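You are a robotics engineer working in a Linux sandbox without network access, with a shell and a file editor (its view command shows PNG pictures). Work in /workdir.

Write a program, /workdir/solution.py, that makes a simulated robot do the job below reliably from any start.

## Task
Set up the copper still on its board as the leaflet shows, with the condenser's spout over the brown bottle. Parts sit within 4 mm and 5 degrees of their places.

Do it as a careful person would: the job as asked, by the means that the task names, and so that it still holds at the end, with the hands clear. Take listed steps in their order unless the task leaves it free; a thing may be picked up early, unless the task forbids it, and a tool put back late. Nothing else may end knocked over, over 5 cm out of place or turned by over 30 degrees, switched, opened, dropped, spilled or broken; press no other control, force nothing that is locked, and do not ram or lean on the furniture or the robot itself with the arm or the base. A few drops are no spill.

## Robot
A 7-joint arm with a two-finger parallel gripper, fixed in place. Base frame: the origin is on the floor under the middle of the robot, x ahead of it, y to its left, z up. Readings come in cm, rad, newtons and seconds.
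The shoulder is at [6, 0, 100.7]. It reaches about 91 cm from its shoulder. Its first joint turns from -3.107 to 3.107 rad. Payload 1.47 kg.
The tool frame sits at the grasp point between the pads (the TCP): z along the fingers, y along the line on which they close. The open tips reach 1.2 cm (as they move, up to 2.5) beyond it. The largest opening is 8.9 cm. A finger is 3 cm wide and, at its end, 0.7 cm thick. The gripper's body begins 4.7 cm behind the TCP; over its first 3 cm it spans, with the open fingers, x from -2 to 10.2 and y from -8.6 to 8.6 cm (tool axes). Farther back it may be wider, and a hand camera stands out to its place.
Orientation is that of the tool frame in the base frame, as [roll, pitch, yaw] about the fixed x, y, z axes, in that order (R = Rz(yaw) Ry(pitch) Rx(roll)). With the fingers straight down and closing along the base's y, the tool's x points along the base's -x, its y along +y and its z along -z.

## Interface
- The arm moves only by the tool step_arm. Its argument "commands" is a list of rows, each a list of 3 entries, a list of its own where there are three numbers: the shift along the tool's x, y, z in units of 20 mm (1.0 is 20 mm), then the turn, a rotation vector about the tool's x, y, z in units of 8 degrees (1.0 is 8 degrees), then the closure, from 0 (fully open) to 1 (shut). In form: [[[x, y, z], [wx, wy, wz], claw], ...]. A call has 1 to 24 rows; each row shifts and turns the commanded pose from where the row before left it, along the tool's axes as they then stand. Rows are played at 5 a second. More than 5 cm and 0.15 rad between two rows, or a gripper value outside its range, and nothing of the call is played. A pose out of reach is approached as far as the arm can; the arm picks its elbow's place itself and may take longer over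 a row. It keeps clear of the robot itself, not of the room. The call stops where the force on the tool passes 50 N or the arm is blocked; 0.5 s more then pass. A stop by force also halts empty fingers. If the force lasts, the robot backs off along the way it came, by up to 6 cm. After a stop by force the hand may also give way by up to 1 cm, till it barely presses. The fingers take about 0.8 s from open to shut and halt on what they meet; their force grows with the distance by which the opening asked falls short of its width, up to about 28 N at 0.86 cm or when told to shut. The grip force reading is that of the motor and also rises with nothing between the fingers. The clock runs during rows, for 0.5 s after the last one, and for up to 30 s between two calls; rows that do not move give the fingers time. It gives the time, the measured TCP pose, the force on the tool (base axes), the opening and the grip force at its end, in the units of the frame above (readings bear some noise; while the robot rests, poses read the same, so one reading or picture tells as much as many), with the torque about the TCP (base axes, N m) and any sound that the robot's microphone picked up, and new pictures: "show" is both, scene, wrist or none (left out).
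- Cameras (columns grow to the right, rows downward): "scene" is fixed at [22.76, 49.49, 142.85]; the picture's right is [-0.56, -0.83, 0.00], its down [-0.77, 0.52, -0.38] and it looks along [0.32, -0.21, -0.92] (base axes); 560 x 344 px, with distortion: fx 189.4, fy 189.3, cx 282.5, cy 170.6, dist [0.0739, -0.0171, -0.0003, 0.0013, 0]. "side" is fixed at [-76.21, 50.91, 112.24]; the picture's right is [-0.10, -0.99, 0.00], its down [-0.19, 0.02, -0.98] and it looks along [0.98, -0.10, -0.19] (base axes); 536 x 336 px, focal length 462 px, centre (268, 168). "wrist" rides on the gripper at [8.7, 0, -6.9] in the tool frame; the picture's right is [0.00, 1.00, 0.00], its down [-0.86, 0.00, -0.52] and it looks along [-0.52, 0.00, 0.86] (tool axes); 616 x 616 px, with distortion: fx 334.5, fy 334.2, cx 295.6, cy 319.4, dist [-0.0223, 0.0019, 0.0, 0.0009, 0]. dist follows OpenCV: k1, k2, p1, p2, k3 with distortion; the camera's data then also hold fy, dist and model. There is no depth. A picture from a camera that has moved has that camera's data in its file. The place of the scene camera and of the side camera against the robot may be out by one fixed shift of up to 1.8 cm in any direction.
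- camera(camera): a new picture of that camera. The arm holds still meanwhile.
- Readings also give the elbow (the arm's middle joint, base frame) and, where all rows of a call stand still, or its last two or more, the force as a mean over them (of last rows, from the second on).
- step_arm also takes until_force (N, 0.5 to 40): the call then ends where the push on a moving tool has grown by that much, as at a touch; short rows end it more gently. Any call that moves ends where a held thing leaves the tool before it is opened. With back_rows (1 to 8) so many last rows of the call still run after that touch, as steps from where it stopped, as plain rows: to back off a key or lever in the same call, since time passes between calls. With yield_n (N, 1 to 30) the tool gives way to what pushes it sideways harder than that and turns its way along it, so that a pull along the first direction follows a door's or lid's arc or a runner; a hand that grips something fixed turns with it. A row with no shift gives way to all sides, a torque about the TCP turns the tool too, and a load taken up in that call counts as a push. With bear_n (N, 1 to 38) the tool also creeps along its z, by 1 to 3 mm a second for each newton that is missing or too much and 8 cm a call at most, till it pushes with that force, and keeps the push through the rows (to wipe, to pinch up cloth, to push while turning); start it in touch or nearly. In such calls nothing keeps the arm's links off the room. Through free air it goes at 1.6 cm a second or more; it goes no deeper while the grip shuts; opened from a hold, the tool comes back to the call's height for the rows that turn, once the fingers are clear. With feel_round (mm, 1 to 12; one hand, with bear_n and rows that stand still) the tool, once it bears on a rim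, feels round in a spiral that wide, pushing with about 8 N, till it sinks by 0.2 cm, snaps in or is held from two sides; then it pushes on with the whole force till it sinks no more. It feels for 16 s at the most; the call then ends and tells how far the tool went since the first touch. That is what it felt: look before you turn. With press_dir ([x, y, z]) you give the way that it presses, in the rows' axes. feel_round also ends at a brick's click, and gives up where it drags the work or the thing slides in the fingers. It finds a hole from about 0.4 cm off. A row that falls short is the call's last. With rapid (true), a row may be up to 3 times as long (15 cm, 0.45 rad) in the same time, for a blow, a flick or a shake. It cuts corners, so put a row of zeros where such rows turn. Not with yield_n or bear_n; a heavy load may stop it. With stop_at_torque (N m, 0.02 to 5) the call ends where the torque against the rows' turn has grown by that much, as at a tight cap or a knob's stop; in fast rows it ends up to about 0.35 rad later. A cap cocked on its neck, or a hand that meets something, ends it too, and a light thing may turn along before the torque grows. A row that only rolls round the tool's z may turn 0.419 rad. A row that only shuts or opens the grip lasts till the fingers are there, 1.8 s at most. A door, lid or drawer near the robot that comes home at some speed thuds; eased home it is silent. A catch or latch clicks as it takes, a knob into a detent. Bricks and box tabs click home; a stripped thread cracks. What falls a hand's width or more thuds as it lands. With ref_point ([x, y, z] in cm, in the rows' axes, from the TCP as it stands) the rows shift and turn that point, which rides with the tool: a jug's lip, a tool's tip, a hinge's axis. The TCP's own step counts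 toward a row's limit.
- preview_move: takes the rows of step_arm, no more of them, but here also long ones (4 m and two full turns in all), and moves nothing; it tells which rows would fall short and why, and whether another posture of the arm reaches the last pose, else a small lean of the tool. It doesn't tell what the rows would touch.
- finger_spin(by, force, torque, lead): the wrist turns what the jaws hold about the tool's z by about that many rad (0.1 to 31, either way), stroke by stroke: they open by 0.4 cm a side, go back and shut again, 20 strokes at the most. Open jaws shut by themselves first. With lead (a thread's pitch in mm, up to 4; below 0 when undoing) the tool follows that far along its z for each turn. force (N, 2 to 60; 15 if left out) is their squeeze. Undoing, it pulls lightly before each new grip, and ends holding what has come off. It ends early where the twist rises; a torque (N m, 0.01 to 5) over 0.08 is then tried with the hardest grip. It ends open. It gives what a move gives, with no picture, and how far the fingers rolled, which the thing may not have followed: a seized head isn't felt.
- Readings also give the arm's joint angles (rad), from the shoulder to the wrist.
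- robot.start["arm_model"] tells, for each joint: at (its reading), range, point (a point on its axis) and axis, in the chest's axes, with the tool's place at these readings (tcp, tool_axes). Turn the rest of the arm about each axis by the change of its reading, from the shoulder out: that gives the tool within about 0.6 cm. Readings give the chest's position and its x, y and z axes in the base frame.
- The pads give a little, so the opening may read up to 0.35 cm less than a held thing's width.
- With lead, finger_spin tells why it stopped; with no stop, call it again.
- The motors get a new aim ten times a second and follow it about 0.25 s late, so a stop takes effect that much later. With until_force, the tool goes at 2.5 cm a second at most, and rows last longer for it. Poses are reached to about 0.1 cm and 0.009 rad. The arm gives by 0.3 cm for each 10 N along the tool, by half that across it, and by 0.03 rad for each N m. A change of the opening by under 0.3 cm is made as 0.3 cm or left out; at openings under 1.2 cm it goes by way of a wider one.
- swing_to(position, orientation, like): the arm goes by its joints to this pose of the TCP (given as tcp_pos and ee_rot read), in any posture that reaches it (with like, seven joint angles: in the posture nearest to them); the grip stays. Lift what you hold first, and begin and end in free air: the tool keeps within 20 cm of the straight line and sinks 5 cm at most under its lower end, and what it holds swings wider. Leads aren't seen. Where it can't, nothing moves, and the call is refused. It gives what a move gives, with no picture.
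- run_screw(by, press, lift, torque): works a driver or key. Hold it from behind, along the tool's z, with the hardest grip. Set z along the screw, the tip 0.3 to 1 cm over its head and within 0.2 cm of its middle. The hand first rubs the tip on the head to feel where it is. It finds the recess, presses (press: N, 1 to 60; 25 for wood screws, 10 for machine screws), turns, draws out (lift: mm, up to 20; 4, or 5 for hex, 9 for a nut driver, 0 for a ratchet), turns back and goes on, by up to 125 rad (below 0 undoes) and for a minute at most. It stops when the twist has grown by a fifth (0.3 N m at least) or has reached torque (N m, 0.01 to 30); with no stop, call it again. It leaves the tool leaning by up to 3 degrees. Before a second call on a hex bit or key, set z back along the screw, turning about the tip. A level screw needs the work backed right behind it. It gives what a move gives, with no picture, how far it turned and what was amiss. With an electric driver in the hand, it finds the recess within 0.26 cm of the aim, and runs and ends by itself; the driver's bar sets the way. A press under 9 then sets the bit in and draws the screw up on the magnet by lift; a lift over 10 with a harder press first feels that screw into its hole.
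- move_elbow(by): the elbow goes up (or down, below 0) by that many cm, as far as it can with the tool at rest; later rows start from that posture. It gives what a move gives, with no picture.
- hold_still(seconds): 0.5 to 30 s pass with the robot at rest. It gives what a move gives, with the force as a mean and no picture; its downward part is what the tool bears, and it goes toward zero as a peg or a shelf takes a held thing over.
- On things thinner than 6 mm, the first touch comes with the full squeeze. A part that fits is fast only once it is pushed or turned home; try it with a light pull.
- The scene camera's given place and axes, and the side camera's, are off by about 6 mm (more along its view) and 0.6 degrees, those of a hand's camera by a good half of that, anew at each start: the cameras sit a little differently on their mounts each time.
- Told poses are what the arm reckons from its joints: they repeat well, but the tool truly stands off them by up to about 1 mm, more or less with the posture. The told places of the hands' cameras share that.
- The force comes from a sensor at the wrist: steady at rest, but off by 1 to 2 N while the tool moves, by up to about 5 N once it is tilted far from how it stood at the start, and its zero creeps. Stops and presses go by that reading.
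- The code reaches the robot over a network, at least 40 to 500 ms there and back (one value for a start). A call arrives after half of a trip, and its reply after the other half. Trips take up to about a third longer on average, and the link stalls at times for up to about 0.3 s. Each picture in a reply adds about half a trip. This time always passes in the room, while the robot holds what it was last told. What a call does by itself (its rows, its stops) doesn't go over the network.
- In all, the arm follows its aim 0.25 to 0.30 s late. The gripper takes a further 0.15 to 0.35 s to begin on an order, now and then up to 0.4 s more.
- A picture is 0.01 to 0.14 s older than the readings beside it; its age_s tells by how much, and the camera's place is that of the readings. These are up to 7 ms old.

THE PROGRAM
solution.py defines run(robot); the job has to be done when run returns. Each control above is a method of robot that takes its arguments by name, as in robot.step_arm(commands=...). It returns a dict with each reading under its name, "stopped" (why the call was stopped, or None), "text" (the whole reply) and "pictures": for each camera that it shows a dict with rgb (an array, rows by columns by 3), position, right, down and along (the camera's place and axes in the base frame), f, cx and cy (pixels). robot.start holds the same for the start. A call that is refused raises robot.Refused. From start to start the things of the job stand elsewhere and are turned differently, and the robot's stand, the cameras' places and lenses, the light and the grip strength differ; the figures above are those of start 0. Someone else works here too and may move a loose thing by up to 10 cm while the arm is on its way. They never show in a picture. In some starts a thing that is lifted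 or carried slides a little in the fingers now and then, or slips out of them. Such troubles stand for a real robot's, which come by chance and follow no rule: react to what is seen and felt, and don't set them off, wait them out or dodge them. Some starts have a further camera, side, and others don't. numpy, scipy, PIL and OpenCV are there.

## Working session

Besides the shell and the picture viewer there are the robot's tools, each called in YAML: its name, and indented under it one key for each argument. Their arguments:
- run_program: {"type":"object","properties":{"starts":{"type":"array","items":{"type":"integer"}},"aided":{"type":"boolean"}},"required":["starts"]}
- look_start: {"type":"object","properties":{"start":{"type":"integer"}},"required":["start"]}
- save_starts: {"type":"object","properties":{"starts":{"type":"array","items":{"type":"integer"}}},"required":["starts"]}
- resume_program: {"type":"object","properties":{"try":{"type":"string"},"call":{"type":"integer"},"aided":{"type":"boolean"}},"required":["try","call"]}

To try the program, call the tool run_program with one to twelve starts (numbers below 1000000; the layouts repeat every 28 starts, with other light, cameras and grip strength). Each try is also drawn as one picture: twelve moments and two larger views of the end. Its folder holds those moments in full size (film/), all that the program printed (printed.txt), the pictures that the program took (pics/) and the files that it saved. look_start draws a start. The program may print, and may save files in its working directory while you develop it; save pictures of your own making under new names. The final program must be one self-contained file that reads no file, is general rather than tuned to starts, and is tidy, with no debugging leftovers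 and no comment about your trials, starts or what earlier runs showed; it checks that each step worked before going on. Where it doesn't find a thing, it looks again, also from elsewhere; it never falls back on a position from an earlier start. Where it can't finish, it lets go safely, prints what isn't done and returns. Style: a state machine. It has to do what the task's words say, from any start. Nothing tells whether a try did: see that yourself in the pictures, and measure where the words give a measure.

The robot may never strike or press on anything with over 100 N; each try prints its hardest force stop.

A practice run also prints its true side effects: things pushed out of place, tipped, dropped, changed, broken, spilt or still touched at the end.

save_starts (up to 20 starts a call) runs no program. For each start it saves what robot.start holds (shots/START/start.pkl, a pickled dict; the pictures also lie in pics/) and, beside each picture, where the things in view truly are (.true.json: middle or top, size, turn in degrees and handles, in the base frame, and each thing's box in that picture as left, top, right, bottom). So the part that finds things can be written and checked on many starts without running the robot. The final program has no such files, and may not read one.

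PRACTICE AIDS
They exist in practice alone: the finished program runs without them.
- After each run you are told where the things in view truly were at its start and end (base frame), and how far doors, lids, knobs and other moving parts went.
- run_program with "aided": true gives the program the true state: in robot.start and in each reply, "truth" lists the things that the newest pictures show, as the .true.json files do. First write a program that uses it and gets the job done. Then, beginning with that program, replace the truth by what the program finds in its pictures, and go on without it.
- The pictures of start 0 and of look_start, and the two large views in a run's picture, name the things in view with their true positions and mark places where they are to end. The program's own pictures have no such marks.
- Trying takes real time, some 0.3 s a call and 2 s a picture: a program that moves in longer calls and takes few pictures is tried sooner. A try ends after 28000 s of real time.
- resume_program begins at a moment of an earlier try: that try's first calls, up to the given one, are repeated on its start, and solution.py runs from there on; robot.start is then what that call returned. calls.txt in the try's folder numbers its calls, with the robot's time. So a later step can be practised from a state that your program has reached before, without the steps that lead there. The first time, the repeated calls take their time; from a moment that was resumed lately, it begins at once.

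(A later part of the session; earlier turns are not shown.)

```bash
cd /workdir; wc -l src/*.py tools/*; cat src/10_geometry.py src/20_kit.py
```

```text
   282 src/10_geometry.py
   135 src/20_kit.py
   177 src/30_camera.py
    84 src/35_calibrate.py
    72 src/40_fit.py
   148 src/50_find.py
   246 src/55_bench.py
   177 src/60_arm.py
   129 src/70_plan.py
   141 src/75_grips.py
   471 src/80_job.py
     4 src/90_run.py
    26 tools/base.py
    18 tools/brief.py
     6 tools/build.sh
    55 tools/cam.py
     1 tools/corr1.npy
    72 tools/dev.py
    66 tools/devtail.py
    26 tools/dims.py
     4 tools/ed.py
    11 tools/fit1.py
     1 tools/mount0.npy
     1 tools/mount11.npy
     1 tools/mount17.npy
     1 tools/mount2.npy
     1 tools/mount20.npy
     1 tools/mount23.npy
     1 tools/mount25.npy
     2 tools/mount27.npy
     1 tools/mount3.npy
     1 tools/mount5.npy
     1 tools/mount8.npy
    32 tools/rect.py
    79 tools/shapefit.py
    11 tools/slides.py
    12 tools/summ.py
    10 tools/t_survey.py
  2507 total
import copy
import itertools
from collections import Counter
from dataclasses import dataclass
from functools import cached_property

import cv2
import numpy as np
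from scipy.interpolate import CubicSpline
from scipy.ndimage import gaussian_filter
from scipy.optimize import least_squares
from scipy.sparse.csgraph import dijkstra
from scipy.spatial import ConvexHull
from scipy.spatial.transform import Rotation

# ---------------------------------------------------------------------------
# Geometry (cm and rad throughout)
# ---------------------------------------------------------------------------

UP = np.array([0.0, 0.0, 1.0])
rad = np.radians


def vec(*values):
    return np.array(values, float)


def norm(v):
    return np.sqrt(np.einsum("...i,...i->...", v, v))


def unit(v):
    return v / np.maximum(norm(v), 1e-9)[..., None]


def wrap(angle):
    return (angle + np.pi) % (2 * np.pi) - np.pi


def rotation(vector):
    return cv2.Rodrigues(np.asarray(vector, float))[0]


def angle_between(a, b):
    return float(np.arctan2(norm(np.cross(a, b)), a @ b))


def turn_onto(a, b):
    """The least rotation that takes direction a to direction b."""
    axis = np.cross(a, b)
    if norm(axis) < 1e-6:
        axis = np.cross(a, vec(0.6, 0.8, 0.1))
    return rotation(unit(axis) * angle_between(a, b))


def level(heading, length=1.0):
    return length * vec(np.cos(heading), np.sin(heading), 0.0)


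class Pose:
    def __init__(self, p=(0, 0, 0), R=None):
        self.p = np.array(p, float)
        self.R = np.eye(3) if R is None else np.array(R, float)

    @staticmethod
    def upright(p, yaw=0.0):
        return Pose(p, rotation(UP * yaw))

    def __call__(self, points):
        return np.asarray(points, float) @ self.R.T + self.p

    def __matmul__(self, other):
        return Pose(self(other.p), self.R @ other.R)

    def local(self, points):
        return (np.asarray(points, float) - self.p) @ self.R

    def inverse(self):
        return Pose(-self.p @ self.R, self.R.T)

    def shifted(self, by):
        return Pose(self.p + by, self.R)

    def turned(self, R, about):
        return Pose(about + R @ (self.p - about), R @ self.R)

    def near(self, other, distance, angle):
        return norm(self.p - other.p) < distance and Rotation.from_matrix(self.R.T @ other.R).magnitude() < angle

    @property
    def axis(self):
        return self.R[:, 2]

    @property
    def yaw(self):
        return float(np.arctan2(self.R[1, 0], self.R[0, 0]))

    @property
    def lean(self):
        return angle_between(self.axis, UP)


def subdivide(points, spacing):
    """A polyline with points added so that no piece is longer than spacing."""
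    points = np.asarray(points, float)
    pieces = [np.linspace(a, b, int(np.ceil(norm(b - a) / spacing - 1e-6)), endpoint=False)
              for a, b in zip(points, points[1:])]
    return np.vstack(pieces + [points[-1:]])


def curve(*points):
    """A smooth line through the points."""
    points = np.array(points, float)
    length = np.r_[0, np.cumsum(norm(np.diff(points, axis=0)))]
    return list(CubicSpline(length, points)(np.linspace(0, length[-1], int(length[-1] / 0.3) + 2)))


def circles(rings, spacing):
    """Points round (radius, height) rings: the ring of each, and its way out and along."""
    counts = np.clip((2 * np.pi * rings[:, 0] / spacing).astype(int), 12, 72) * (rings[:, 0] > 0.05)
    ring = np.repeat(np.arange(len(rings)), counts)
    phi = np.concatenate([np.arange(n) * 2 * np.pi / max(n, 1) for n in counts])
    out = np.c_[np.cos(phi), np.sin(phi), 0 * phi]
    return out * rings[ring, :1] + UP * rings[ring, 1:], ring, out, np.cross(UP, out)


class Lathe:
    """A solid of revolution about z. Its (radius, height) outline runs up the outside."""

    CELL = 0.025

    def __init__(self, material, outline, at=(0, 0, 0)):
        self.material, self.at = material, vec(*at)
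        self.outline = outline = np.array(outline, float)
        self.ring = subdivide(np.vstack([outline, outline[:1]]), 0.35)[:-1]
        step = np.roll(self.ring, -1, 0) - self.ring
        self.middle, self.way = self.ring + step / 2, unit(step)
        self.normal = self.way[:, ::-1] * [1, -1]
        self.corner = np.sum(self.way * np.roll(self.way, 1, 0), 1) < np.cos(rad(33))
        self.rim = circles(self.ring, 0.3)
        reach, low, high = outline[:, 0].max(), outline[:, 1].min(), outline[:, 1].max()
        self.box = self.at + [[-reach, -reach, low], [reach, reach, high]]
        self.origin = vec(0, low - 2)
        solid = np.zeros((int((high - low + 4) / self.CELL), int((reach + 2) / self.CELL)), np.uint8)
        cv2.fillPoly(solid, [np.round((outline - self.origin) / self.CELL).astype(np.int32)], 1)
        self.field = self.CELL * (cv2.distanceTransform(1 - solid, cv2.DIST_L2, 5)
                                  - np.maximum(cv2.distanceTransform(solid, cv2.DIST_L2, 5) - 1, 0))

    def distance(self, points):
        q = points - self.at
        cell = np.stack([np.hypot(q[..., 0], q[..., 1]), q[..., 2] - self.origin[1]], -1) / self.CELL
        inside = np.clip(cell, 0, np.array(self.field.shape[::-1]) - 1)
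        index = (inside + 0.5).astype(int)
        return self.field[index[..., 1], index[..., 0]] + norm(cell - inside) * self.CELL

    def contour(self, eye):
        """Points and tangents of the rims and of the outline seen from eye."""
        eye = eye - self.at
        points, ring, out, along = self.rim
        offset = self.normal[:, 1] * (eye[2] - self.middle[:, 1]) - self.normal[:, 0] * self.middle[:, 0]
        toward = out @ eye
        after = self.normal[ring, 0] * toward + offset[ring] > 0
        before = self.normal[ring - 1, 0] * toward + offset[ring - 1] > 0
        shown = np.where(self.corner[ring], after | before, after != before)
        cosine = -offset / np.maximum(self.normal[:, 0] * np.hypot(eye[0], eye[1]), 1e-6)
        side = np.tile(np.flatnonzero((np.abs(cosine) < 1) & (self.normal[:, 0] > 0.2)), 2)
        phi = np.arctan2(eye[1], eye[0]) + np.arccos(cosine[side]) * np.repeat([1, -1], len(side) // 2)
        out = np.c_[np.cos(phi), np.sin(phi), 0 * phi]
        limb = out * self.middle[side, :1] + UP * self.middle[side, 1:]
        return (np.vstack([points[shown], limb]) + self.at,
                np.vstack([along[shown], out * self.way[side, :1] + UP * self.way[side, 1:]]))

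    def surface(self):
        points, ring, out, _ = circles(self.middle[::2], 0.7)
        normal = self.normal[::2][ring]
        return points + self.at, out * normal[:, :1] + UP * normal[:, 1:]


class Tube:
    """A round bar along a polyline."""

    def __init__(self, material, radius, line):
        self.material, self.radius, self.line = material, radius, np.array(line, float)
        dense = subdivide(self.line, 0.3)
        self.middle, self.way = (dense[1:] + dense[:-1]) / 2, unit(np.diff(dense, axis=0))
        self.box = np.array([self.line.min(0) - radius, self.line.max(0) + radius])

    def distance(self, points):
        start, step = self.line[:-1], np.diff(self.line, axis=0)
        q = points[..., None, :] - start
        share = np.clip(np.sum(q * step, -1) / np.sum(step * step, -1), 0, 1)
        return norm(q - share[..., None] * step).min(-1) - self.radius

    def contour(self, eye):
        across = unit(np.cross(self.way, eye - self.middle)) * self.radius
        return np.vstack([self.middle + across, self.middle - across]), np.vstack([self.way] * 2)

    def surface(self):
        middle, way = self.middle[::2], self.way[::2]
        u = unit(np.cross(way, vec(0.01, 1, 0)))
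        normal = np.vstack([np.cos(a) * u + np.sin(a) * np.cross(way, u) for a in np.arange(6) * np.pi / 3])
        return np.tile(middle, (6, 1)) + self.radius * normal, normal


class Block:
    """A box between two corners."""

    def __init__(self, material, low, high, spacing=0.6):
        self.material, self.box, self.spacing = material, np.sort(np.array([low, high], float), 0), spacing

    def distance(self, points):
        q = np.abs(points - self.box.mean(0)) - (self.box[1] - self.box[0]) / 2
        return norm(np.maximum(q, 0)) + np.minimum(q.max(-1), 0)

    def ticks(self, axis, spacing):
        edges = np.linspace(*self.box[:, axis], int(np.ceil(np.ptp(self.box[:, axis]) / spacing)) + 1)
        return (edges[1:] + edges[:-1]) / 2

    def contour(self, eye):
        lines = [np.array(list(itertools.product(
            *[self.ticks(k, self.spacing) if k == axis else self.box[:, k] for k in range(3)])))
            for axis in range(3)]
        return np.vstack(lines), np.repeat(np.eye(3), [len(line) for line in lines], 0)

    def surface(self):
        faces = [np.array(list(itertools.product(
            *[[self.box[end, k]] if k == axis else self.ticks(k, 2 * self.spacing) for k in range(3)])))
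            for end in range(2) for axis in range(3)]
        return np.vstack(faces), np.repeat(np.vstack([-np.eye(3), np.eye(3)]), [len(f) for f in faces], 0)


class Shape:
    """A rigid thing made of solids."""

    def __init__(self, *solids):
        self.solids = solids
        corners = np.vstack([solid.box for solid in solids])
        self.bounds = Block(None, corners.min(0), corners.max(0))
        self.centre = self.bounds.box.mean(0)
        self.height = self.bounds.box[1, 2]
        skins = [solid.surface() for solid in solids]
        points, normals = (np.vstack(column) for column in zip(*skins))
        materials = np.repeat([solid.material for solid in solids], [len(skin[0]) for skin in skins])
        bare = self.distance(points + 0.08 * normals) > 0.02
        self.skin, self.normals, self.materials = points[bare], normals[bare], materials[bare]

    def distance(self, points, within=0.3):
        """Signed distance to the surface, cut off at within."""
        flat = points.reshape(-1, 3)
        result = np.full(len(flat), float(within))
        for solid in self.solids:
            near = np.flatnonzero(((flat > solid.box[0] - within) & (flat < solid.box[1] + within)).all(1))
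            if len(near):
                result[near] = np.minimum(result[near], solid.distance(flat[near]))
        return result.reshape(points.shape[:-1])

    def hides(self, points, eye):
        """Which points this shape covers as seen from eye."""
        ray = unit(eye - points)
        with np.errstate(divide="ignore", invalid="ignore"):
            crossing = (self.bounds.box[:, None] - points) / ray
        enter = np.maximum(np.nanmax(crossing.min(0), 1), 0.1)
        leave = np.minimum(np.nanmin(crossing.max(0), 1), norm(eye - points))
        through = np.flatnonzero(leave > enter)
        hidden = np.zeros(len(points), bool)
        if len(through):
            steps = enter[through, None] + (leave - enter)[through, None] * np.linspace(0, 1, 40) ** 1.4
            probes = points[through, None] + steps[..., None] * ray[through, None]
            hidden[through] = self.distance(probes, 0.0).min(1) < -0.04
        return hidden

    def contour(self, eye):
        points, tangents = (np.vstack(column) for column in zip(*[s.contour(eye) for s in self.solids]))
        shown = ~self.hides(points, eye) & (self.distance(points, 0.0) > -0.04)
        return points[shown], tangents[shown]

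    def face(self, eye):
        """Surface points seen from eye: place, material and the area each shows."""
        area = np.sum(self.normals * unit(eye - self.skin), 1)
        front = np.flatnonzero(area > 0.25)
        front = front[~self.hides(self.skin[front], eye)]
        return self.skin[front], self.materials[front], area[front]


# ---------------------------------------------------------------------------
# The kit. Each shape has its origin in the middle of its foot and z up.
# ---------------------------------------------------------------------------

WOOD, WALNUT, COPPER, BRASS, IRON, GLASS, PALE = range(7)
OPEN = 8.87  # the hand's largest opening


def rod(material, radius, low, high, at=(0, 0, 0)):
    return Lathe(material, [(0, low), (radius, low), (radius, high), (0, high)], at)


def sleeve(material, outer, inner, low, high, at=(0, 0, 0)):
    return Lathe(material, [(inner, low), (outer, low), (outer, high), (inner, high)], at)


BURNER = Shape(
    Lathe(BRASS, [(0, 0), (2.37, 0), (2.42, 1.9), (2.37, 2.14), (1.08, 2.7), (1.08, 3.42), (0, 3.42)]),
    rod(PALE, 0.32, 3.42, 4.26))
BOTTLE = Shape(
    Lathe(GLASS, [(0, 0), (1.84, 0), (1.81, 5.0), (1.1, 6.05), (1.09, 7.2), (0.83, 7.2), (0.83, 3), (0, 3)]))
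STOVE = Shape(sleeve(IRON, 4.3, 3.95, 0, 5.6))
POT = Shape(
    Lathe(COPPER, [(0, 0), (3.7, 0), (3.7, 0.8),
                   *curve((4.45, 0.8), (4.84, 1.8), (4.92, 2.8), (4.43, 4.5), (2.8, 5.75)),
                   (2.8, 7.8), (2.62, 7.8), (2.5, 5.6), (1.87, 5.6), (1.87, 5.3), (4.4, 3.5), (0, 0.4)]))
SIEVE = Shape(rod(PALE, 2.34, 0, 0.28), rod(PALE, 0.29, 0.28, 2.38), rod(BRASS, 0.68, 2.38, 3.58))
COLUMN = Shape(
    sleeve(BRASS, 2.35, 2.0, 0, 1.0),
    Lathe(COPPER, [(2.0, 1.0), (2.8, 1.0), (2.82, 5.2), (2.62, 5.2), (2.55, 4.7), (2.5, 1.3), (2.0, 1.3)]))
HEAD = Shape(
    rod(BRASS, 2.35, 0, 1.0),
    Lathe(COPPER, [(0, 1), *curve((2.86, 1), (3.3, 1.8), (3.42, 2.55), (3.0, 3.66), (2.04, 4.45), (1.13, 5.17)),
                   (0.97, 5.62), (0, 5.62)]),
    Lathe(BRASS, [(0, 5.62), (0.97, 5.62), (0.97, 7.22), (0.83, 7.22), (0.62, 6.8), (0.62, 5.7), (0, 5.7)]))
CUP = Shape(
    Lathe(COPPER, [(0, 0), (2.89, 0), (2.9, 6.6), (2.68, 6.6), (2.63, 0.4), (0, 0.4)]),
    Tube(BRASS, 0.3, [(2.9, 0, 1.8), (6.0, 0, 1.3), (6.7, 0, 0.9), (6.75, 0, 0.3)]))
COIL = Shape(
    sleeve(COPPER, 2.38, 1.88, 0, 5.22),
    Lathe(BRASS, [(0, 6.9), (0.97, 6.9), (0.97, 9.0), (0.83, 9.0), (0.65, 8.6), (0.65, 7.4), (0, 7.4)]))
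PIPE = Shape(
    Tube(COPPER, 0.49, [(0, 0, 7.8), (0, 0, 8.55), (0.18, 0, 9.05), (0.65, 0, 9.32), (1.3, 0, 9.27), (10.55, 0, 5.93),
                        (11.15, 0, 5.55), (11.5, 0, 5.0), (11.6, 0, 4.45), (11.6, 0, 2.4)]),
    *[Lathe(BRASS, [(0, 0), (0.4, 0), (0.5, 0.7), (0.5, 2.0), (0, 2.0)], at) for at in ((0, 0, 5.38), (11.6, 0, 0))],
    Lathe(BRASS, [(0, 9.3), (0.55, 9.3), (0.78, 9.75), (0.78, 11.8), (0.48, 11.8), (0.3, 11.4), (0.3, 9.6), (0, 9.6)],
          (1.55, 0, 0)))
DIAL = Shape(
    Lathe(PALE, [(0, 0), (0.19, 0.15), (0.19, 1.95), (0.58, 1.95), (0.58, 2.55), (1.46, 2.55), (1.46, 3.68), (0, 3.68)]))

# The board's frame: origin under its middle, y along it to the burner's ring, x to the leaflet.
PLANK = Shape(Block(WALNUT, (-6.0, -14, 0), (6.0, 14, 1.6), 1.0))
BIG_RING = Shape(Lathe(BRASS, [(2.55, 0), (3.83, 0), (3.8, 0.4), (3.62, 0.78), (2.78, 0.78), (2.58, 0.4)]))
SMALL_RING = Shape(Lathe(BRASS, [(2.02, 0), (2.3, 0), (2.3, 0.75), (2.18, 0.75), (2.02, 0.35)]))
STAND = Shape(Lathe(BRASS, [(0, 0), (1.97, 0), (1.97, 0.38), (0.88, 1.2), (0.88, 7.6), (3.5, 7.6), (3.5, 9.1),
                            (3.28, 9.1), (3.05, 8.5), (3.02, 8.1), (0, 8.1)]))
FITTINGS = {"plank": (PLANK, (0, 0, 0)), "big ring": (BIG_RING, (0, 7.35, 1.6)),
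            "stand": (STAND, (0, -4.18, 1.6)), "small ring": (SMALL_RING, (0, -11.13, 1.6))}
BOARD = Shape(PLANK.solids[0], *[Lathe(BRASS, shape.solids[0].outline, at)
                                 for shape, at in FITTINGS.values() if shape is not PLANK])

# The rack, in the frame of the pipe that stands in it.
RACK = Shape(
    Block(WALNUT, (-1.7, -1.7, -0.8), (18.4, 1.7, 0), 1.0),
    rod(WALNUT, 1.25, 0, 7.0), rod(WALNUT, 1.25, 0, 2.0, (11.6, 0, 0)), rod(WALNUT, 1.25, 0, 2.0, (16.7, 0, 0)))

# The leaflet's frame: origin in the middle of its lower edge, y along that edge, z up its face.
LEAFLET = Shape(Block(PALE, (0, -21, 0), (0.4, 21, 30.5), 1.5))
LEAFLET_LEAN = rad(18.3)
LEAFLET_FOOT = Shape(Block(PALE, (0, -21, 0), (13, 21, 0.4), 5.0))

# What the arm keeps out of, in the board's frame. The surroundings: wall, window sill, counter and what is on it.
TABLE = Shape(Block(WOOD, (-22.8, -36.5, -5), (21.5, 37.2, 0), 50.0))
CLUTTER = Shape(Block(WOOD, (-22.8, -36.5, -5), (21.5, 37.2, 13), 50.0))
SURROUNDINGS = Shape(*[Block(WOOD, low, high, 50.0) for low, high in (
    ((21.4, -90, -5), (40, 90, 90)),
    ((15.4, 10.3, 21.7), (21.5, 90, 25.3)),
    ((-45, -90, -5), (21.5, -37.2, 18.4)),
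    ((-35, -90, 18), (21.5, -46, 43)))])


@dataclass(frozen=True)
class Hold:
    """A round stretch of a part that the fingers can take, from low to high along the z of a frame on the part."""
    width: float
    low: float
    high: float
    frame: Pose = Pose()

    @property
    def opening(self):
        return min(self.width + 1.6, OPEN)


def from_below(height):
    return Pose(UP * height, rotation(vec(np.pi, 0, 0)))


def along_pipe(way):
    return Pose((5, 0, 7.93), rotation(vec(0, way * np.pi / 2 + rad(19.85), 0)))


@dataclass(frozen=True)
class Part:
    name: str
    shape: Shape
    base: str  # what it goes on
    seat: float  # the height of its foot over the foot of its base
    depth: float  # how far it goes in
    holds: tuple  # the best first
    keyed: bool = False  # whether its turn about its own axis matters


PIPE_SPAN, WELL = 11.6, vec(1.55, 0, 0)
CUP_BODY, SPOUT = Shape(CUP.solids[0]), Shape(CUP.solids[1])

# In the leaflet's order.
PARTS = {part.name: part for part in (
    Part("burner", BURNER, "big ring", 0.0, 0.75, (Hold(4.84, 0.92, 2.0), Hold(4.84, 0, 2.0, from_below(2.0)))),
    Part("bottle", BOTTLE, "small ring", 0.0, 0.75, (Hold(3.7, 2.3, 5.0), Hold(3.7, 3.4, 5.0), Hold(2.16, 6.0, 7.2))),
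    Part("stove", STOVE, "big ring", 0.0, 0.75, (Hold(8.6, 2.6, 5.6), Hold(8.6, 3.8, 5.6))),
    Part("pot", POT, "stove", 4.8, 0.8, (Hold(5.64, 5.95, 7.8),)),
    Part("sieve", SIEVE, "pot", 5.6, 2.2, (Hold(1.36, 1.95, 3.58), Hold(1.36, 2.45, 3.58))),
    Part("column", COLUMN, "pot", 6.8, 1.0,
         (Hold(5.64, 1.9, 5.2), Hold(5.64, 3.2, 5.2), Hold(5.64, 1.2, 4.2, from_below(5.2)))),
    Part("head", HEAD, "column", 4.2, 1.0, (Hold(1.92, 5.4, 7.22),)),
    Part("cup", CUP, "stand", 8.1, 1.0,
         (Hold(5.78, 3.0, 6.6), Hold(5.78, 4.5, 6.6), Hold(5.78, 2.5, 6.6, from_below(6.6))), keyed=True),
    Part("coil", COIL, "cup", 0.4, 6.2, (Hold(1.92, 6.8, 9.0), Hold(1.92, 7.5, 9.0))),
    Part("pipe", PIPE, "coil", 7.4, 2.1,
         (Hold(1.56, 10.15, 11.8, Pose(WELL)), *[Hold(1.0, -1.5, 1.5, along_pipe(way)) for way in (-1, 1)]), keyed=True),
    Part("thermometer", DIAL, "pipe", 9.8, 1.95,
         (Hold(2.94, 2.1, 3.68), Hold(2.94, 2.6, 3.68), Hold(2.94, 0.15, 1.13, from_below(3.68)))))}
```

```bash
cd /workdir; cat src/55_bench.py src/75_grips.py
```

```text
# ---------------------------------------------------------------------------
# What is known of the table
# ---------------------------------------------------------------------------

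# How far a fit may shift along, and turn about, x, y and z.
STANDING = (0.5, 0.5, 0, 0, 0, 0)
STANDING_KEYED = (0.5, 0.5, 0, 0, 0, 0.08)
PERCHED = (0.3, 0.3, 0.3, 0, 0, 0.03)
TUMBLED = (0.5, 0.5, 0.5, 0.15, 0.15, 0.15)
IN_HAND = (0.3, 0.03, 0.3, 0.003, 0.02, 0.003)
UNMOVED = (0.03, 0.03, 0.03, 0, 0, 0)
# How well a fit has to match the pictures.
SURE, LIKELY, DOUBTFUL = 0.38, 0.28, 0.2
PLAY = 0.08  # how far a part may be set off the middle of its base


def find_board(views, height, around):
    """The board's pose, or None."""
    evidence = Evidence(views, Pose(around * [1, 1, 0] + vec(-60, -60, height)), (120, 120, 11.5), 0.9)
    boards = [snap(board, views, (1, 1, 0.7, 0, 0, 0.06), span=(1.4, 1.4, 1.0), turns=rad([-4, -2, 0, 2, 4]))
              for board in evidence.standing(BOARD, 0, 60, 3)]
    best = max(boards, key=lambda board: match(board, views), default=None)
    return best.pose if best and match(best, views) > 0.38 else None


def support(fit, views, others):
    """How much of the pictures a fit accounts for; for telling fits of the same thing apart."""
    length = sum(len(visible_contour(view, fit, others)[0]) for view in views)
    return length * max(edge_match(fit, views, others)[0] - 0.05, 0) * np.sqrt(colour_match(fit, views, others))


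def settle(rough, views, others):
    """The best fit that comes of rough guesses at one place; an upright one in case of doubt."""
    others = [other for other in others if other.distance(rough[0].centre, 20.0) < 20]
    views = best_views(rough[0], views, others, 6)
    fits = [refine(refine(thing, views, TUMBLED, others), views, TUMBLED, others)
            for thing in slide(rough, views[:3], others, (0.9, 0.9, 0.9))[:6]]
    fit = max(fits, key=lambda fit: support(fit, views, others))
    if fit.pose.lean > rad(25):
        return fit
    righted = Thing(fit.shape, fit.pose.turned(turn_onto(fit.pose.axis, UP), fit.centre))
    righted = snap(righted, views, PERCHED, others, (0.6, 0.6, 0.3))
    return fit if support(fit, views, others) > 1.1 * support(righted, views, others) else righted


def with_spout(body, views, others):
    """The cup whose body is given, turned so that its spout lies where the views show it."""
    poses = [body.pose @ Pose.upright((0, 0, 0), yaw) for yaw in rad(np.arange(0, 360, 6))]
    tints = [colour_match(Thing(SPOUT, pose), views, [body, *others]) for pose in poses]
    poses = [poses[i] @ Pose.upright((0, 0, 0), yaw) for i in np.argsort(tints)[-3:] for yaw in rad([-2, 0, 2])]
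    return Thing(CUP, max(poses, key=lambda pose: match(Thing(SPOUT, pose), views, [body, *others])))


class Bench:
    """The board, what stands round it, and the parts whose places are known."""

    def __init__(self, frame):
        self.things = {}
        self.fixed = set(FITTINGS)  # what is in its place for good
        self.shaken = {"thermometer"}  # parts that may not stand upright
        self.cluttered = True  # whether unknown things may stand on the table
        self.set_board(frame)
        self.set_leaflet(frame @ Pose((6, -10, 0), rotation(vec(0, LEAFLET_LEAN, 0))))

    def set_board(self, frame):
        self.frame = frame
        self.things.update({name: Thing(shape, frame @ Pose(at)) for name, (shape, at) in FITTINGS.items()})

    def set_leaflet(self, pose):
        self.things.update(leaflet=Thing(LEAFLET, pose), foot=Thing(LEAFLET_FOOT, Pose.upright(pose.p, pose.yaw)))

    def others(self, *names):
        return [thing for name, thing in self.things.items() if name not in names]

    def obstacles(self, *names):
        ground = CLUTTER if self.cluttered else TABLE
        return self.others(*names) + [Thing(ground, self.frame), Thing(SURROUNDINGS, self.frame)]

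    def missing(self):
        return [part for part in PARTS.values() if part.name not in self.things]

    def loose(self):
        return [name for name in PARTS if name not in self.fixed]

    def bases(self, part):
        return ("head", "coil") if part.shape is PIPE else (part.base,)

    def place(self, part):
        """Where the part belongs, given where its base stands."""
        base = self.things[part.base].pose
        if part.shape is PIPE:
            head, coil = (self.things[name].pose(UP * self.things[name].shape.height) for name in self.bases(part))
            yaw = np.arctan2(*(coil - head)[1::-1])
            middle = (head + coil) / 2 * [1, 1, 0] + UP * (base.p[2] + part.seat)
            return Pose.upright(middle - level(yaw, PIPE_SPAN / 2), yaw)
        if part.shape is DIAL:
            return Pose.upright(base(WELL + UP * part.seat))
        root, foot = part.base, base(UP * part.seat)
        while root in PARTS:
            root = PARTS[root].base
        off = (self.things[root].pose.p - foot) * [1, 1, 0]  # the play in each joint serves to keep the stack plumb
        return Pose.upright(foot + unit(off) * min(norm(off), PLAY), self.frame.yaw - np.pi / 2)

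    def in_place(self, part, leeway=rad(4)):
        pose, place = self.things[part.name].pose, self.place(part)
        off, turn = pose.p - place.p, abs(wrap(pose.yaw - place.yaw)) * part.keyed
        return norm(off[:2]) < 0.55 and abs(off[2]) < 0.4 and pose.lean < rad(5) and turn < leeway

    def without(self, *names):
        bench = copy.copy(self)
        bench.things = {name: thing for name, thing in self.things.items() if name not in names}
        return bench

    def with_placed(self, names):
        """The bench as it will be with these parts in their places."""
        bench = self.without(*names)
        for name in names:
            bench.things[name] = Thing(PARTS[name].shape, bench.place(PARTS[name]))
        return bench

    def free_spots(self, part, robot):
        """Points on the table where the part can wait without being in the way, the best first."""
        spots = self.frame(list(itertools.product(np.arange(-17, 14, 2.5), np.arange(-31, 32, 2.5), [0])))
        above = spots[:, None] + UP * vec(1.5, 5, 9, 15, 23)[:, None]
        around = self.others(part.name) + self.with_placed(PARTS).others() + [Thing(SURROUNDINGS, self.frame)]
        room = np.min([thing.distance(above, 13.0).min(1) for thing in around], 0)
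        room = np.minimum(room, 5 - Block(None, *TABLE.bounds.box * [1, 1, 0] + [UP * -50, UP * 50]).distance(self.frame.local(spots)))
        order = np.argsort(0.15 * np.abs(norm((spots - robot)[:, :2]) - 52) - room)
        return [spots[i] for i in order if room[i] > norm(part.shape.skin - part.shape.centre).max() + 0.5]

    def stands(self, part, robot):
        """Poses in which the part can wait upright."""
        if part.shape is PIPE:
            return [self.things["rack"].pose]
        return [Pose(spot) for spot in self.free_spots(part, robot)[:13:4]]

    def berths(self, part, pose, robot):
        """Poses in which the part, now at that pose, can wait lying with its top toward the robot."""
        lying, poses = Pose(R=rotation(vec(np.copysign(np.pi / 2, pose.R[2, 1]), 0, 0))), []
        lying = lying.shifted(-lying(part.shape.centre) * [1, 1, 0] - UP * lying(part.shape.skin)[:, 2].min())
        for spot, turn in itertools.product(self.free_spots(part, robot)[:7:6], rad([0, -40, 40])):
            toward = np.arctan2(*(robot - spot)[1::-1]) - np.arctan2(*lying.axis[1::-1])
            poses.append(Pose.upright(spot, toward + turn) @ lying)
        return poses

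    def measure_fixtures(self, views):
        board = snap(Thing(BOARD, self.frame), views, (1, 1, 0.7, 0, 0, 0.04), span=(0.8, 0.8, 0.8))
        self.set_board(board.pose)
        self.set_leaflet(snap(self.things["leaflet"], views, (0.5, 0.5, 0, 0, 0, 0.03), [board],
                              span=(3, 7, 0), turns=rad(np.arange(-5, 6))).pose)

    def refitted(self, name, views):
        """The known thing fitted to new views, or None if they don't show it near its place."""
        thing, others = self.things[name], self.others(name)
        keyed = name in PARTS and PARTS[name].keyed
        slack = TUMBLED if not thing.upright else STANDING_KEYED if keyed else STANDING
        fit = snap(thing, views, slack, others, (0.5, 0.5, 0))
        return fit if match(fit, views, others) > DOUBTFUL else None

    def relocated(self, name, views):
        """As refitted, for views from several sides and a part that may have come to rest askew or on something."""
        thing, others = self.things[name], self.others(name)
        turns = [np.zeros(3)] + [level(way, lean) for way in rad(np.arange(0, 360, 45)) for lean in rad([10, 20])]
        rough = [Thing(thing.shape, thing.pose.turned(rotation(turn), thing.centre)) for turn in turns]
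        fit, plain = settle(rough, views, others), self.refitted(name, views)
        if plain and support(fit, views, others) < 1.1 * support(plain, views, others):
            return plain
        return fit if match(fit, views, others) > DOUBTFUL else None

    def gone(self, names, views):
        """Those of the things that the views should show but don't."""
        showing = {name: [view for view in views if share_in_sight(self.things[name], view, self.others(name)) > 0.7]
                   for name in names if name in self.things}
        return [name for name, own in showing.items() if own and not self.refitted(name, own)]

    def standing_guesses(self, part, evidence, views):
        """Fits of an upright part where the evidence is best, and at its place."""
        known, shape = self.others(), CUP_BODY if part.shape is CUP else part.shape
        if shape is PIPE:
            fits = [snap(thing, views, STANDING_KEYED, self.hiding(thing), turns=rad([-3, 0, 3]))
                    for thing in evidence.standing(PIPE, -RACK.bounds.box[0, 2], 60, 3)]
        else:
            rough = evidence.standing(shape, 0, 1, 6)
            rough += [thing for thing in evidence.standing(shape, PLANK.height, 1, 6)
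                      if self.things["plank"].distance(thing.pose.p, 1.0) < 0.3]
            fits = [snap(thing, views, STANDING, known) for thing in rough]
        if all(name in self.fixed for name in self.bases(part)):
            fits.append(snap(Thing(shape, self.place(part)), views, STANDING, known, span=(0.3, 0.3, 0)))
        return fits

    def any_guesses(self, part, evidence, views):
        """Fits of a part that may also lie, lean or rest on something; one for each place."""
        others, found = self.others(), []
        fits = [settle(rough, views, others)
                for rough in evidence.tumbled(CUP_BODY if part.shape is CUP else part.shape, 3)]
        fits += self.standing_guesses(part, evidence, views)
        for fit in sorted(fits, key=lambda fit: -support(fit, views, self.hiding(fit)) * (1 + 0.1 * fit.upright)):
            if all(norm(fit.centre - other.centre) > 2.5 for other in found):
                found.append(fit)
        return found

    def hiding(self, guess):
        """What may hide a guess from view."""
        return self.others() + [Thing(RACK, guess.pose)] * (guess.shape is PIPE and "rack" not in self.things)

    def evidence(self, views, near):
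        """What the views show besides the known things, all over the table or near a point."""
        low, high = TABLE.bounds.box[:, :2] + [[0.5], [-0.5]]
        if near is not None:
            middle = np.clip(self.frame.local(near)[:2], low, high)
            low, high = np.maximum(low, middle - 11), np.minimum(high, middle + 11)
        views = [view.without(*self.others("plank", "big ring", "small ring")) for view in views]
        return Evidence(views, self.frame @ Pose((*low, 0)), (*(high - low), 12.5), 0.6)

    def taken(self, thing):
        """Whether a loose part is known to stand at the thing's place."""
        return any(name in PARTS and name not in self.fixed and other.shape is not STOVE
                   and norm((thing.centre - other.centre)[:2]) < 2.2 for name, other in self.things.items())

    def overlaps(self, thing):
        skin = thing.pose(thing.shape.skin)
        return self.taken(thing) or any(np.mean(other.distance(skin, 0.0) < -0.3) > 0.15 for other in self.others())

    def accept(self, part, thing, views):
        if thing.shape is STOVE and thing.pose.lean > rad(135):  # it looks the same either way up
            thing = Thing(STOVE, thing.pose @ from_below(STOVE.height))
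        self.things[part.name] = with_spout(thing, views, self.others()) if thing.shape is CUP_BODY else thing
        if part.shape is PIPE and "rack" not in self.things:
            self.things["rack"] = Thing(RACK, thing.pose)

    def search(self, views, needed=SURE, near=None):
        """Look for the missing parts, first standing, then fallen. Returns the doubtful finds, the best first."""
        options = []
        for last in (False, False, True):
            parts = [part for part in self.missing() if last or part.name not in self.shaken]
            evidence, guesses = parts and self.evidence(views, near), self.any_guesses if last else self.standing_guesses
            options = [(match(thing, views, self.hiding(thing)), part, thing)
                       for part in parts for thing in guesses(part, evidence, views)]
            options.sort(key=lambda option: -option[0])
            for score, part, thing in options:
                if score > needed and part.name not in self.things and not self.overlaps(thing):
                    self.accept(part, thing, views)
        return [(part, thing) for score, part, thing in options
                if score > DOUBTFUL and part.name not in self.things and not self.overlaps(thing)]


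# ---------------------------------------------------------------------------
# Choosing a grip
# ---------------------------------------------------------------------------

HEADINGS = rad(np.arange(0, 360, 10))
USUAL_TILTS = rad([0, 10, 20, 30])
ALL_TILTS = rad([-90, -80, -70, -60, -52, -45, -38, -30, -23, -15, 0, 10, 20, 30, 40, 50, 55, 60, 70, 80, 90])
SLANTS = rad([0, -25, 25])
STANDOFF = 6.0
EASY, HARD = 2.5, 7.0  # costs


@dataclass(eq=False)
class Pinch:
    """How the pads lie on a hold: tilted against its axis, with their leading corner past it by depth."""
    hold: Hold
    tilt: float
    depth: float
    rise: float  # that corner's height over the hold's low end

    @staticmethod
    def choices(hold, tilt, lying):
        """The deepest pinch and, for a lying part, shallow ones that stay above the table."""
        sin, cos, steep = abs(np.sin(tilt)), max(np.cos(tilt), 1e-6), abs(tilt) / rad(45)
        full = (1.5 + 1.4 * min(steep, 1)) * cos + np.clip(1.3 * steep - 1.3, 0, 0.9) * sin
        depths = hold.width / 2 + vec(0.5, 0.15, -0.14)
        return [Pinch(hold, tilt, full, 3 * sin)] + [Pinch(hold, tilt, depth, sin * min(depth / cos, 3))
                                                     for depth in depths if lying and depth < full - 0.2]

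    @cached_property
    def hand(self):
        """The hand's pose in the hold's frame, with the camera on the side of x."""
        side = np.copysign(1, self.tilt)
        corner = hand_pose((side * self.depth, 0, self.hold.low + self.rise), 0, self.tilt)
        return corner @ Pose((-1.5 * side, 0, -finger_reach(self.hold.width)))

    @cached_property
    def contact(self):
        """The length of the line along which a pad bears."""
        line = self.hand.local(np.linspace(UP * self.hold.low, UP * self.hold.high, 40))
        on_pad = (np.abs(line[:, 0]) < 1.5) & (line[:, 2] < finger_reach(self.hold.width))
        return on_pad.mean() * (self.hold.high - self.hold.low)


@dataclass
class Grip:
    pinch: Pinch
    heading: float  # about the hold's axis
    cost: float = 0.0

    @property
    def hold(self):
        return self.pinch.hold

    @cached_property
    def hand(self):
        """The hand's pose in the part's frame."""
        return self.hold.frame @ Pose.upright((0, 0, 0), self.heading) @ self.pinch.hand


@dataclass
class Handling:
    """A way to move a part: by which grip, and to which pose."""
    part: Part
    grip: Grip
    goal: Pose
    cost: float


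def level_enough(hand):
    """Whether the fingers point somewhat down and close along a nearly level line."""
    return (np.abs(hand_angles(hand)[1:]) < rad([76, 20])).all()


def descents(kin, hands, hold, thing, obstacles):
    """For hand poses at a thing: what it costs to come in and work the fingers (inf if it can't be done),
    and at which slant to come in."""
    def add(costs, width, back, slant, least):
        able = np.flatnonzero(np.isfinite(costs))
        poses, balls = [backed(hands[i], back, slant) for i in able], hand_balls(width)
        if poses:
            gaps, cost = Planner(kin, balls, obstacles).rate(poses, 0.5)
            free = Planner(kin, balls, [thing]).gaps(poses)[0] > (-0.25 if width == hold.width else 0.05)
            costs[able] += np.where((gaps >= least) & free, cost / 3, np.inf)
        return costs

    there = add(add(np.zeros(len(hands)), hold.opening, 0, 0, 0.1), hold.width, 0, 0, 0.05)
    ways = []
    for slant in SLANTS:
        costs = np.where(ways[0] < there + 0.2, np.inf, there + 0.2) if ways else there.copy()
        ways.append(add(add(costs, hold.opening, STANDOFF / 2, slant, 0.2), hold.opening, STANDOFF, slant, 0.4))
    return np.min(ways, 0), SLANTS[np.argmin(ways, 0)]


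def grips(kin, part, pose, obstacles, pinches):
    """The grips by which the hand can take, or leave, a part at that pose."""
    found = []
    for rank, hold in enumerate(part.holds):
        options = []
        for grip in (Grip(pinch, heading) for pinch in pinches if pinch.hold is hold for heading in HEADINGS):
            if level_enough(pose @ grip.hand):
                _, tilt, roll = hand_angles(pose @ grip.hand)
                crosswise = part.shape is PIPE and rank == 0 and np.cos(grip.heading) ** 2
                grip.cost = (0.3 * rank + 0.5 * (tilt / rad(45) - 0.35) ** 2 + (roll / rad(12)) ** 2 + 2 * crosswise
                             + 0.5 * max(1.2 - grip.pinch.contact, 0) + 3 * max(0.9 - grip.pinch.depth, 0))
                options.append(grip)
        costs = descents(kin, [pose @ grip.hand for grip in options], hold, Thing(part.shape, pose), obstacles)[0]
        for grip, cost in zip(options, costs):
            grip.cost += cost
        found += [grip for grip in options if np.isfinite(grip.cost)]
    return found


def best_handling(kin, part, pose, places, obstacles, keyed):
    """The best way to take a part at pose and to leave it at one of the places, or None.

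    Unless keyed, it may end turned about its own axis."""
    best = None
    for holds, tilts in ((part.holds[:1], USUAL_TILTS), (part.holds, ALL_TILTS)):
        pinches = [pinch for hold in holds for tilt in tilts for pinch in Pinch.choices(hold, tilt, pose.lean > rad(25))]
        taken = grips(kin, part, pose, obstacles, pinches)
        for place in places if taken else ():
            left = grips(kin, part, place, obstacles, {grip.pinch for grip in taken})
            for a, b in itertools.product(taken, left):
                if a.pinch is b.pinch and (a.heading == b.heading or not keyed):
                    turn = angle_between(pose.R @ a.hand.R[:, 1], place.R @ b.hand.R[:, 1])
                    cost = a.cost + b.cost + 0.1 * turn
                    if not best or cost < best.cost:
                        best = Handling(part, a, place @ b.hand @ a.hand.inverse(), cost)
            if best and best.cost < EASY:
                return best
    return best


def laden_balls(width, held):
    """The hand's balls, and points on the thing that it holds (given in the tool frame)."""
    skin = held.pose(held.shape.skin)
    skin = skin[np.unique(np.round(skin / 1.2), axis=0, return_index=True)[1]]
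    return np.vstack([hand_balls(width), np.c_[skin, np.zeros(len(skin))]])
```

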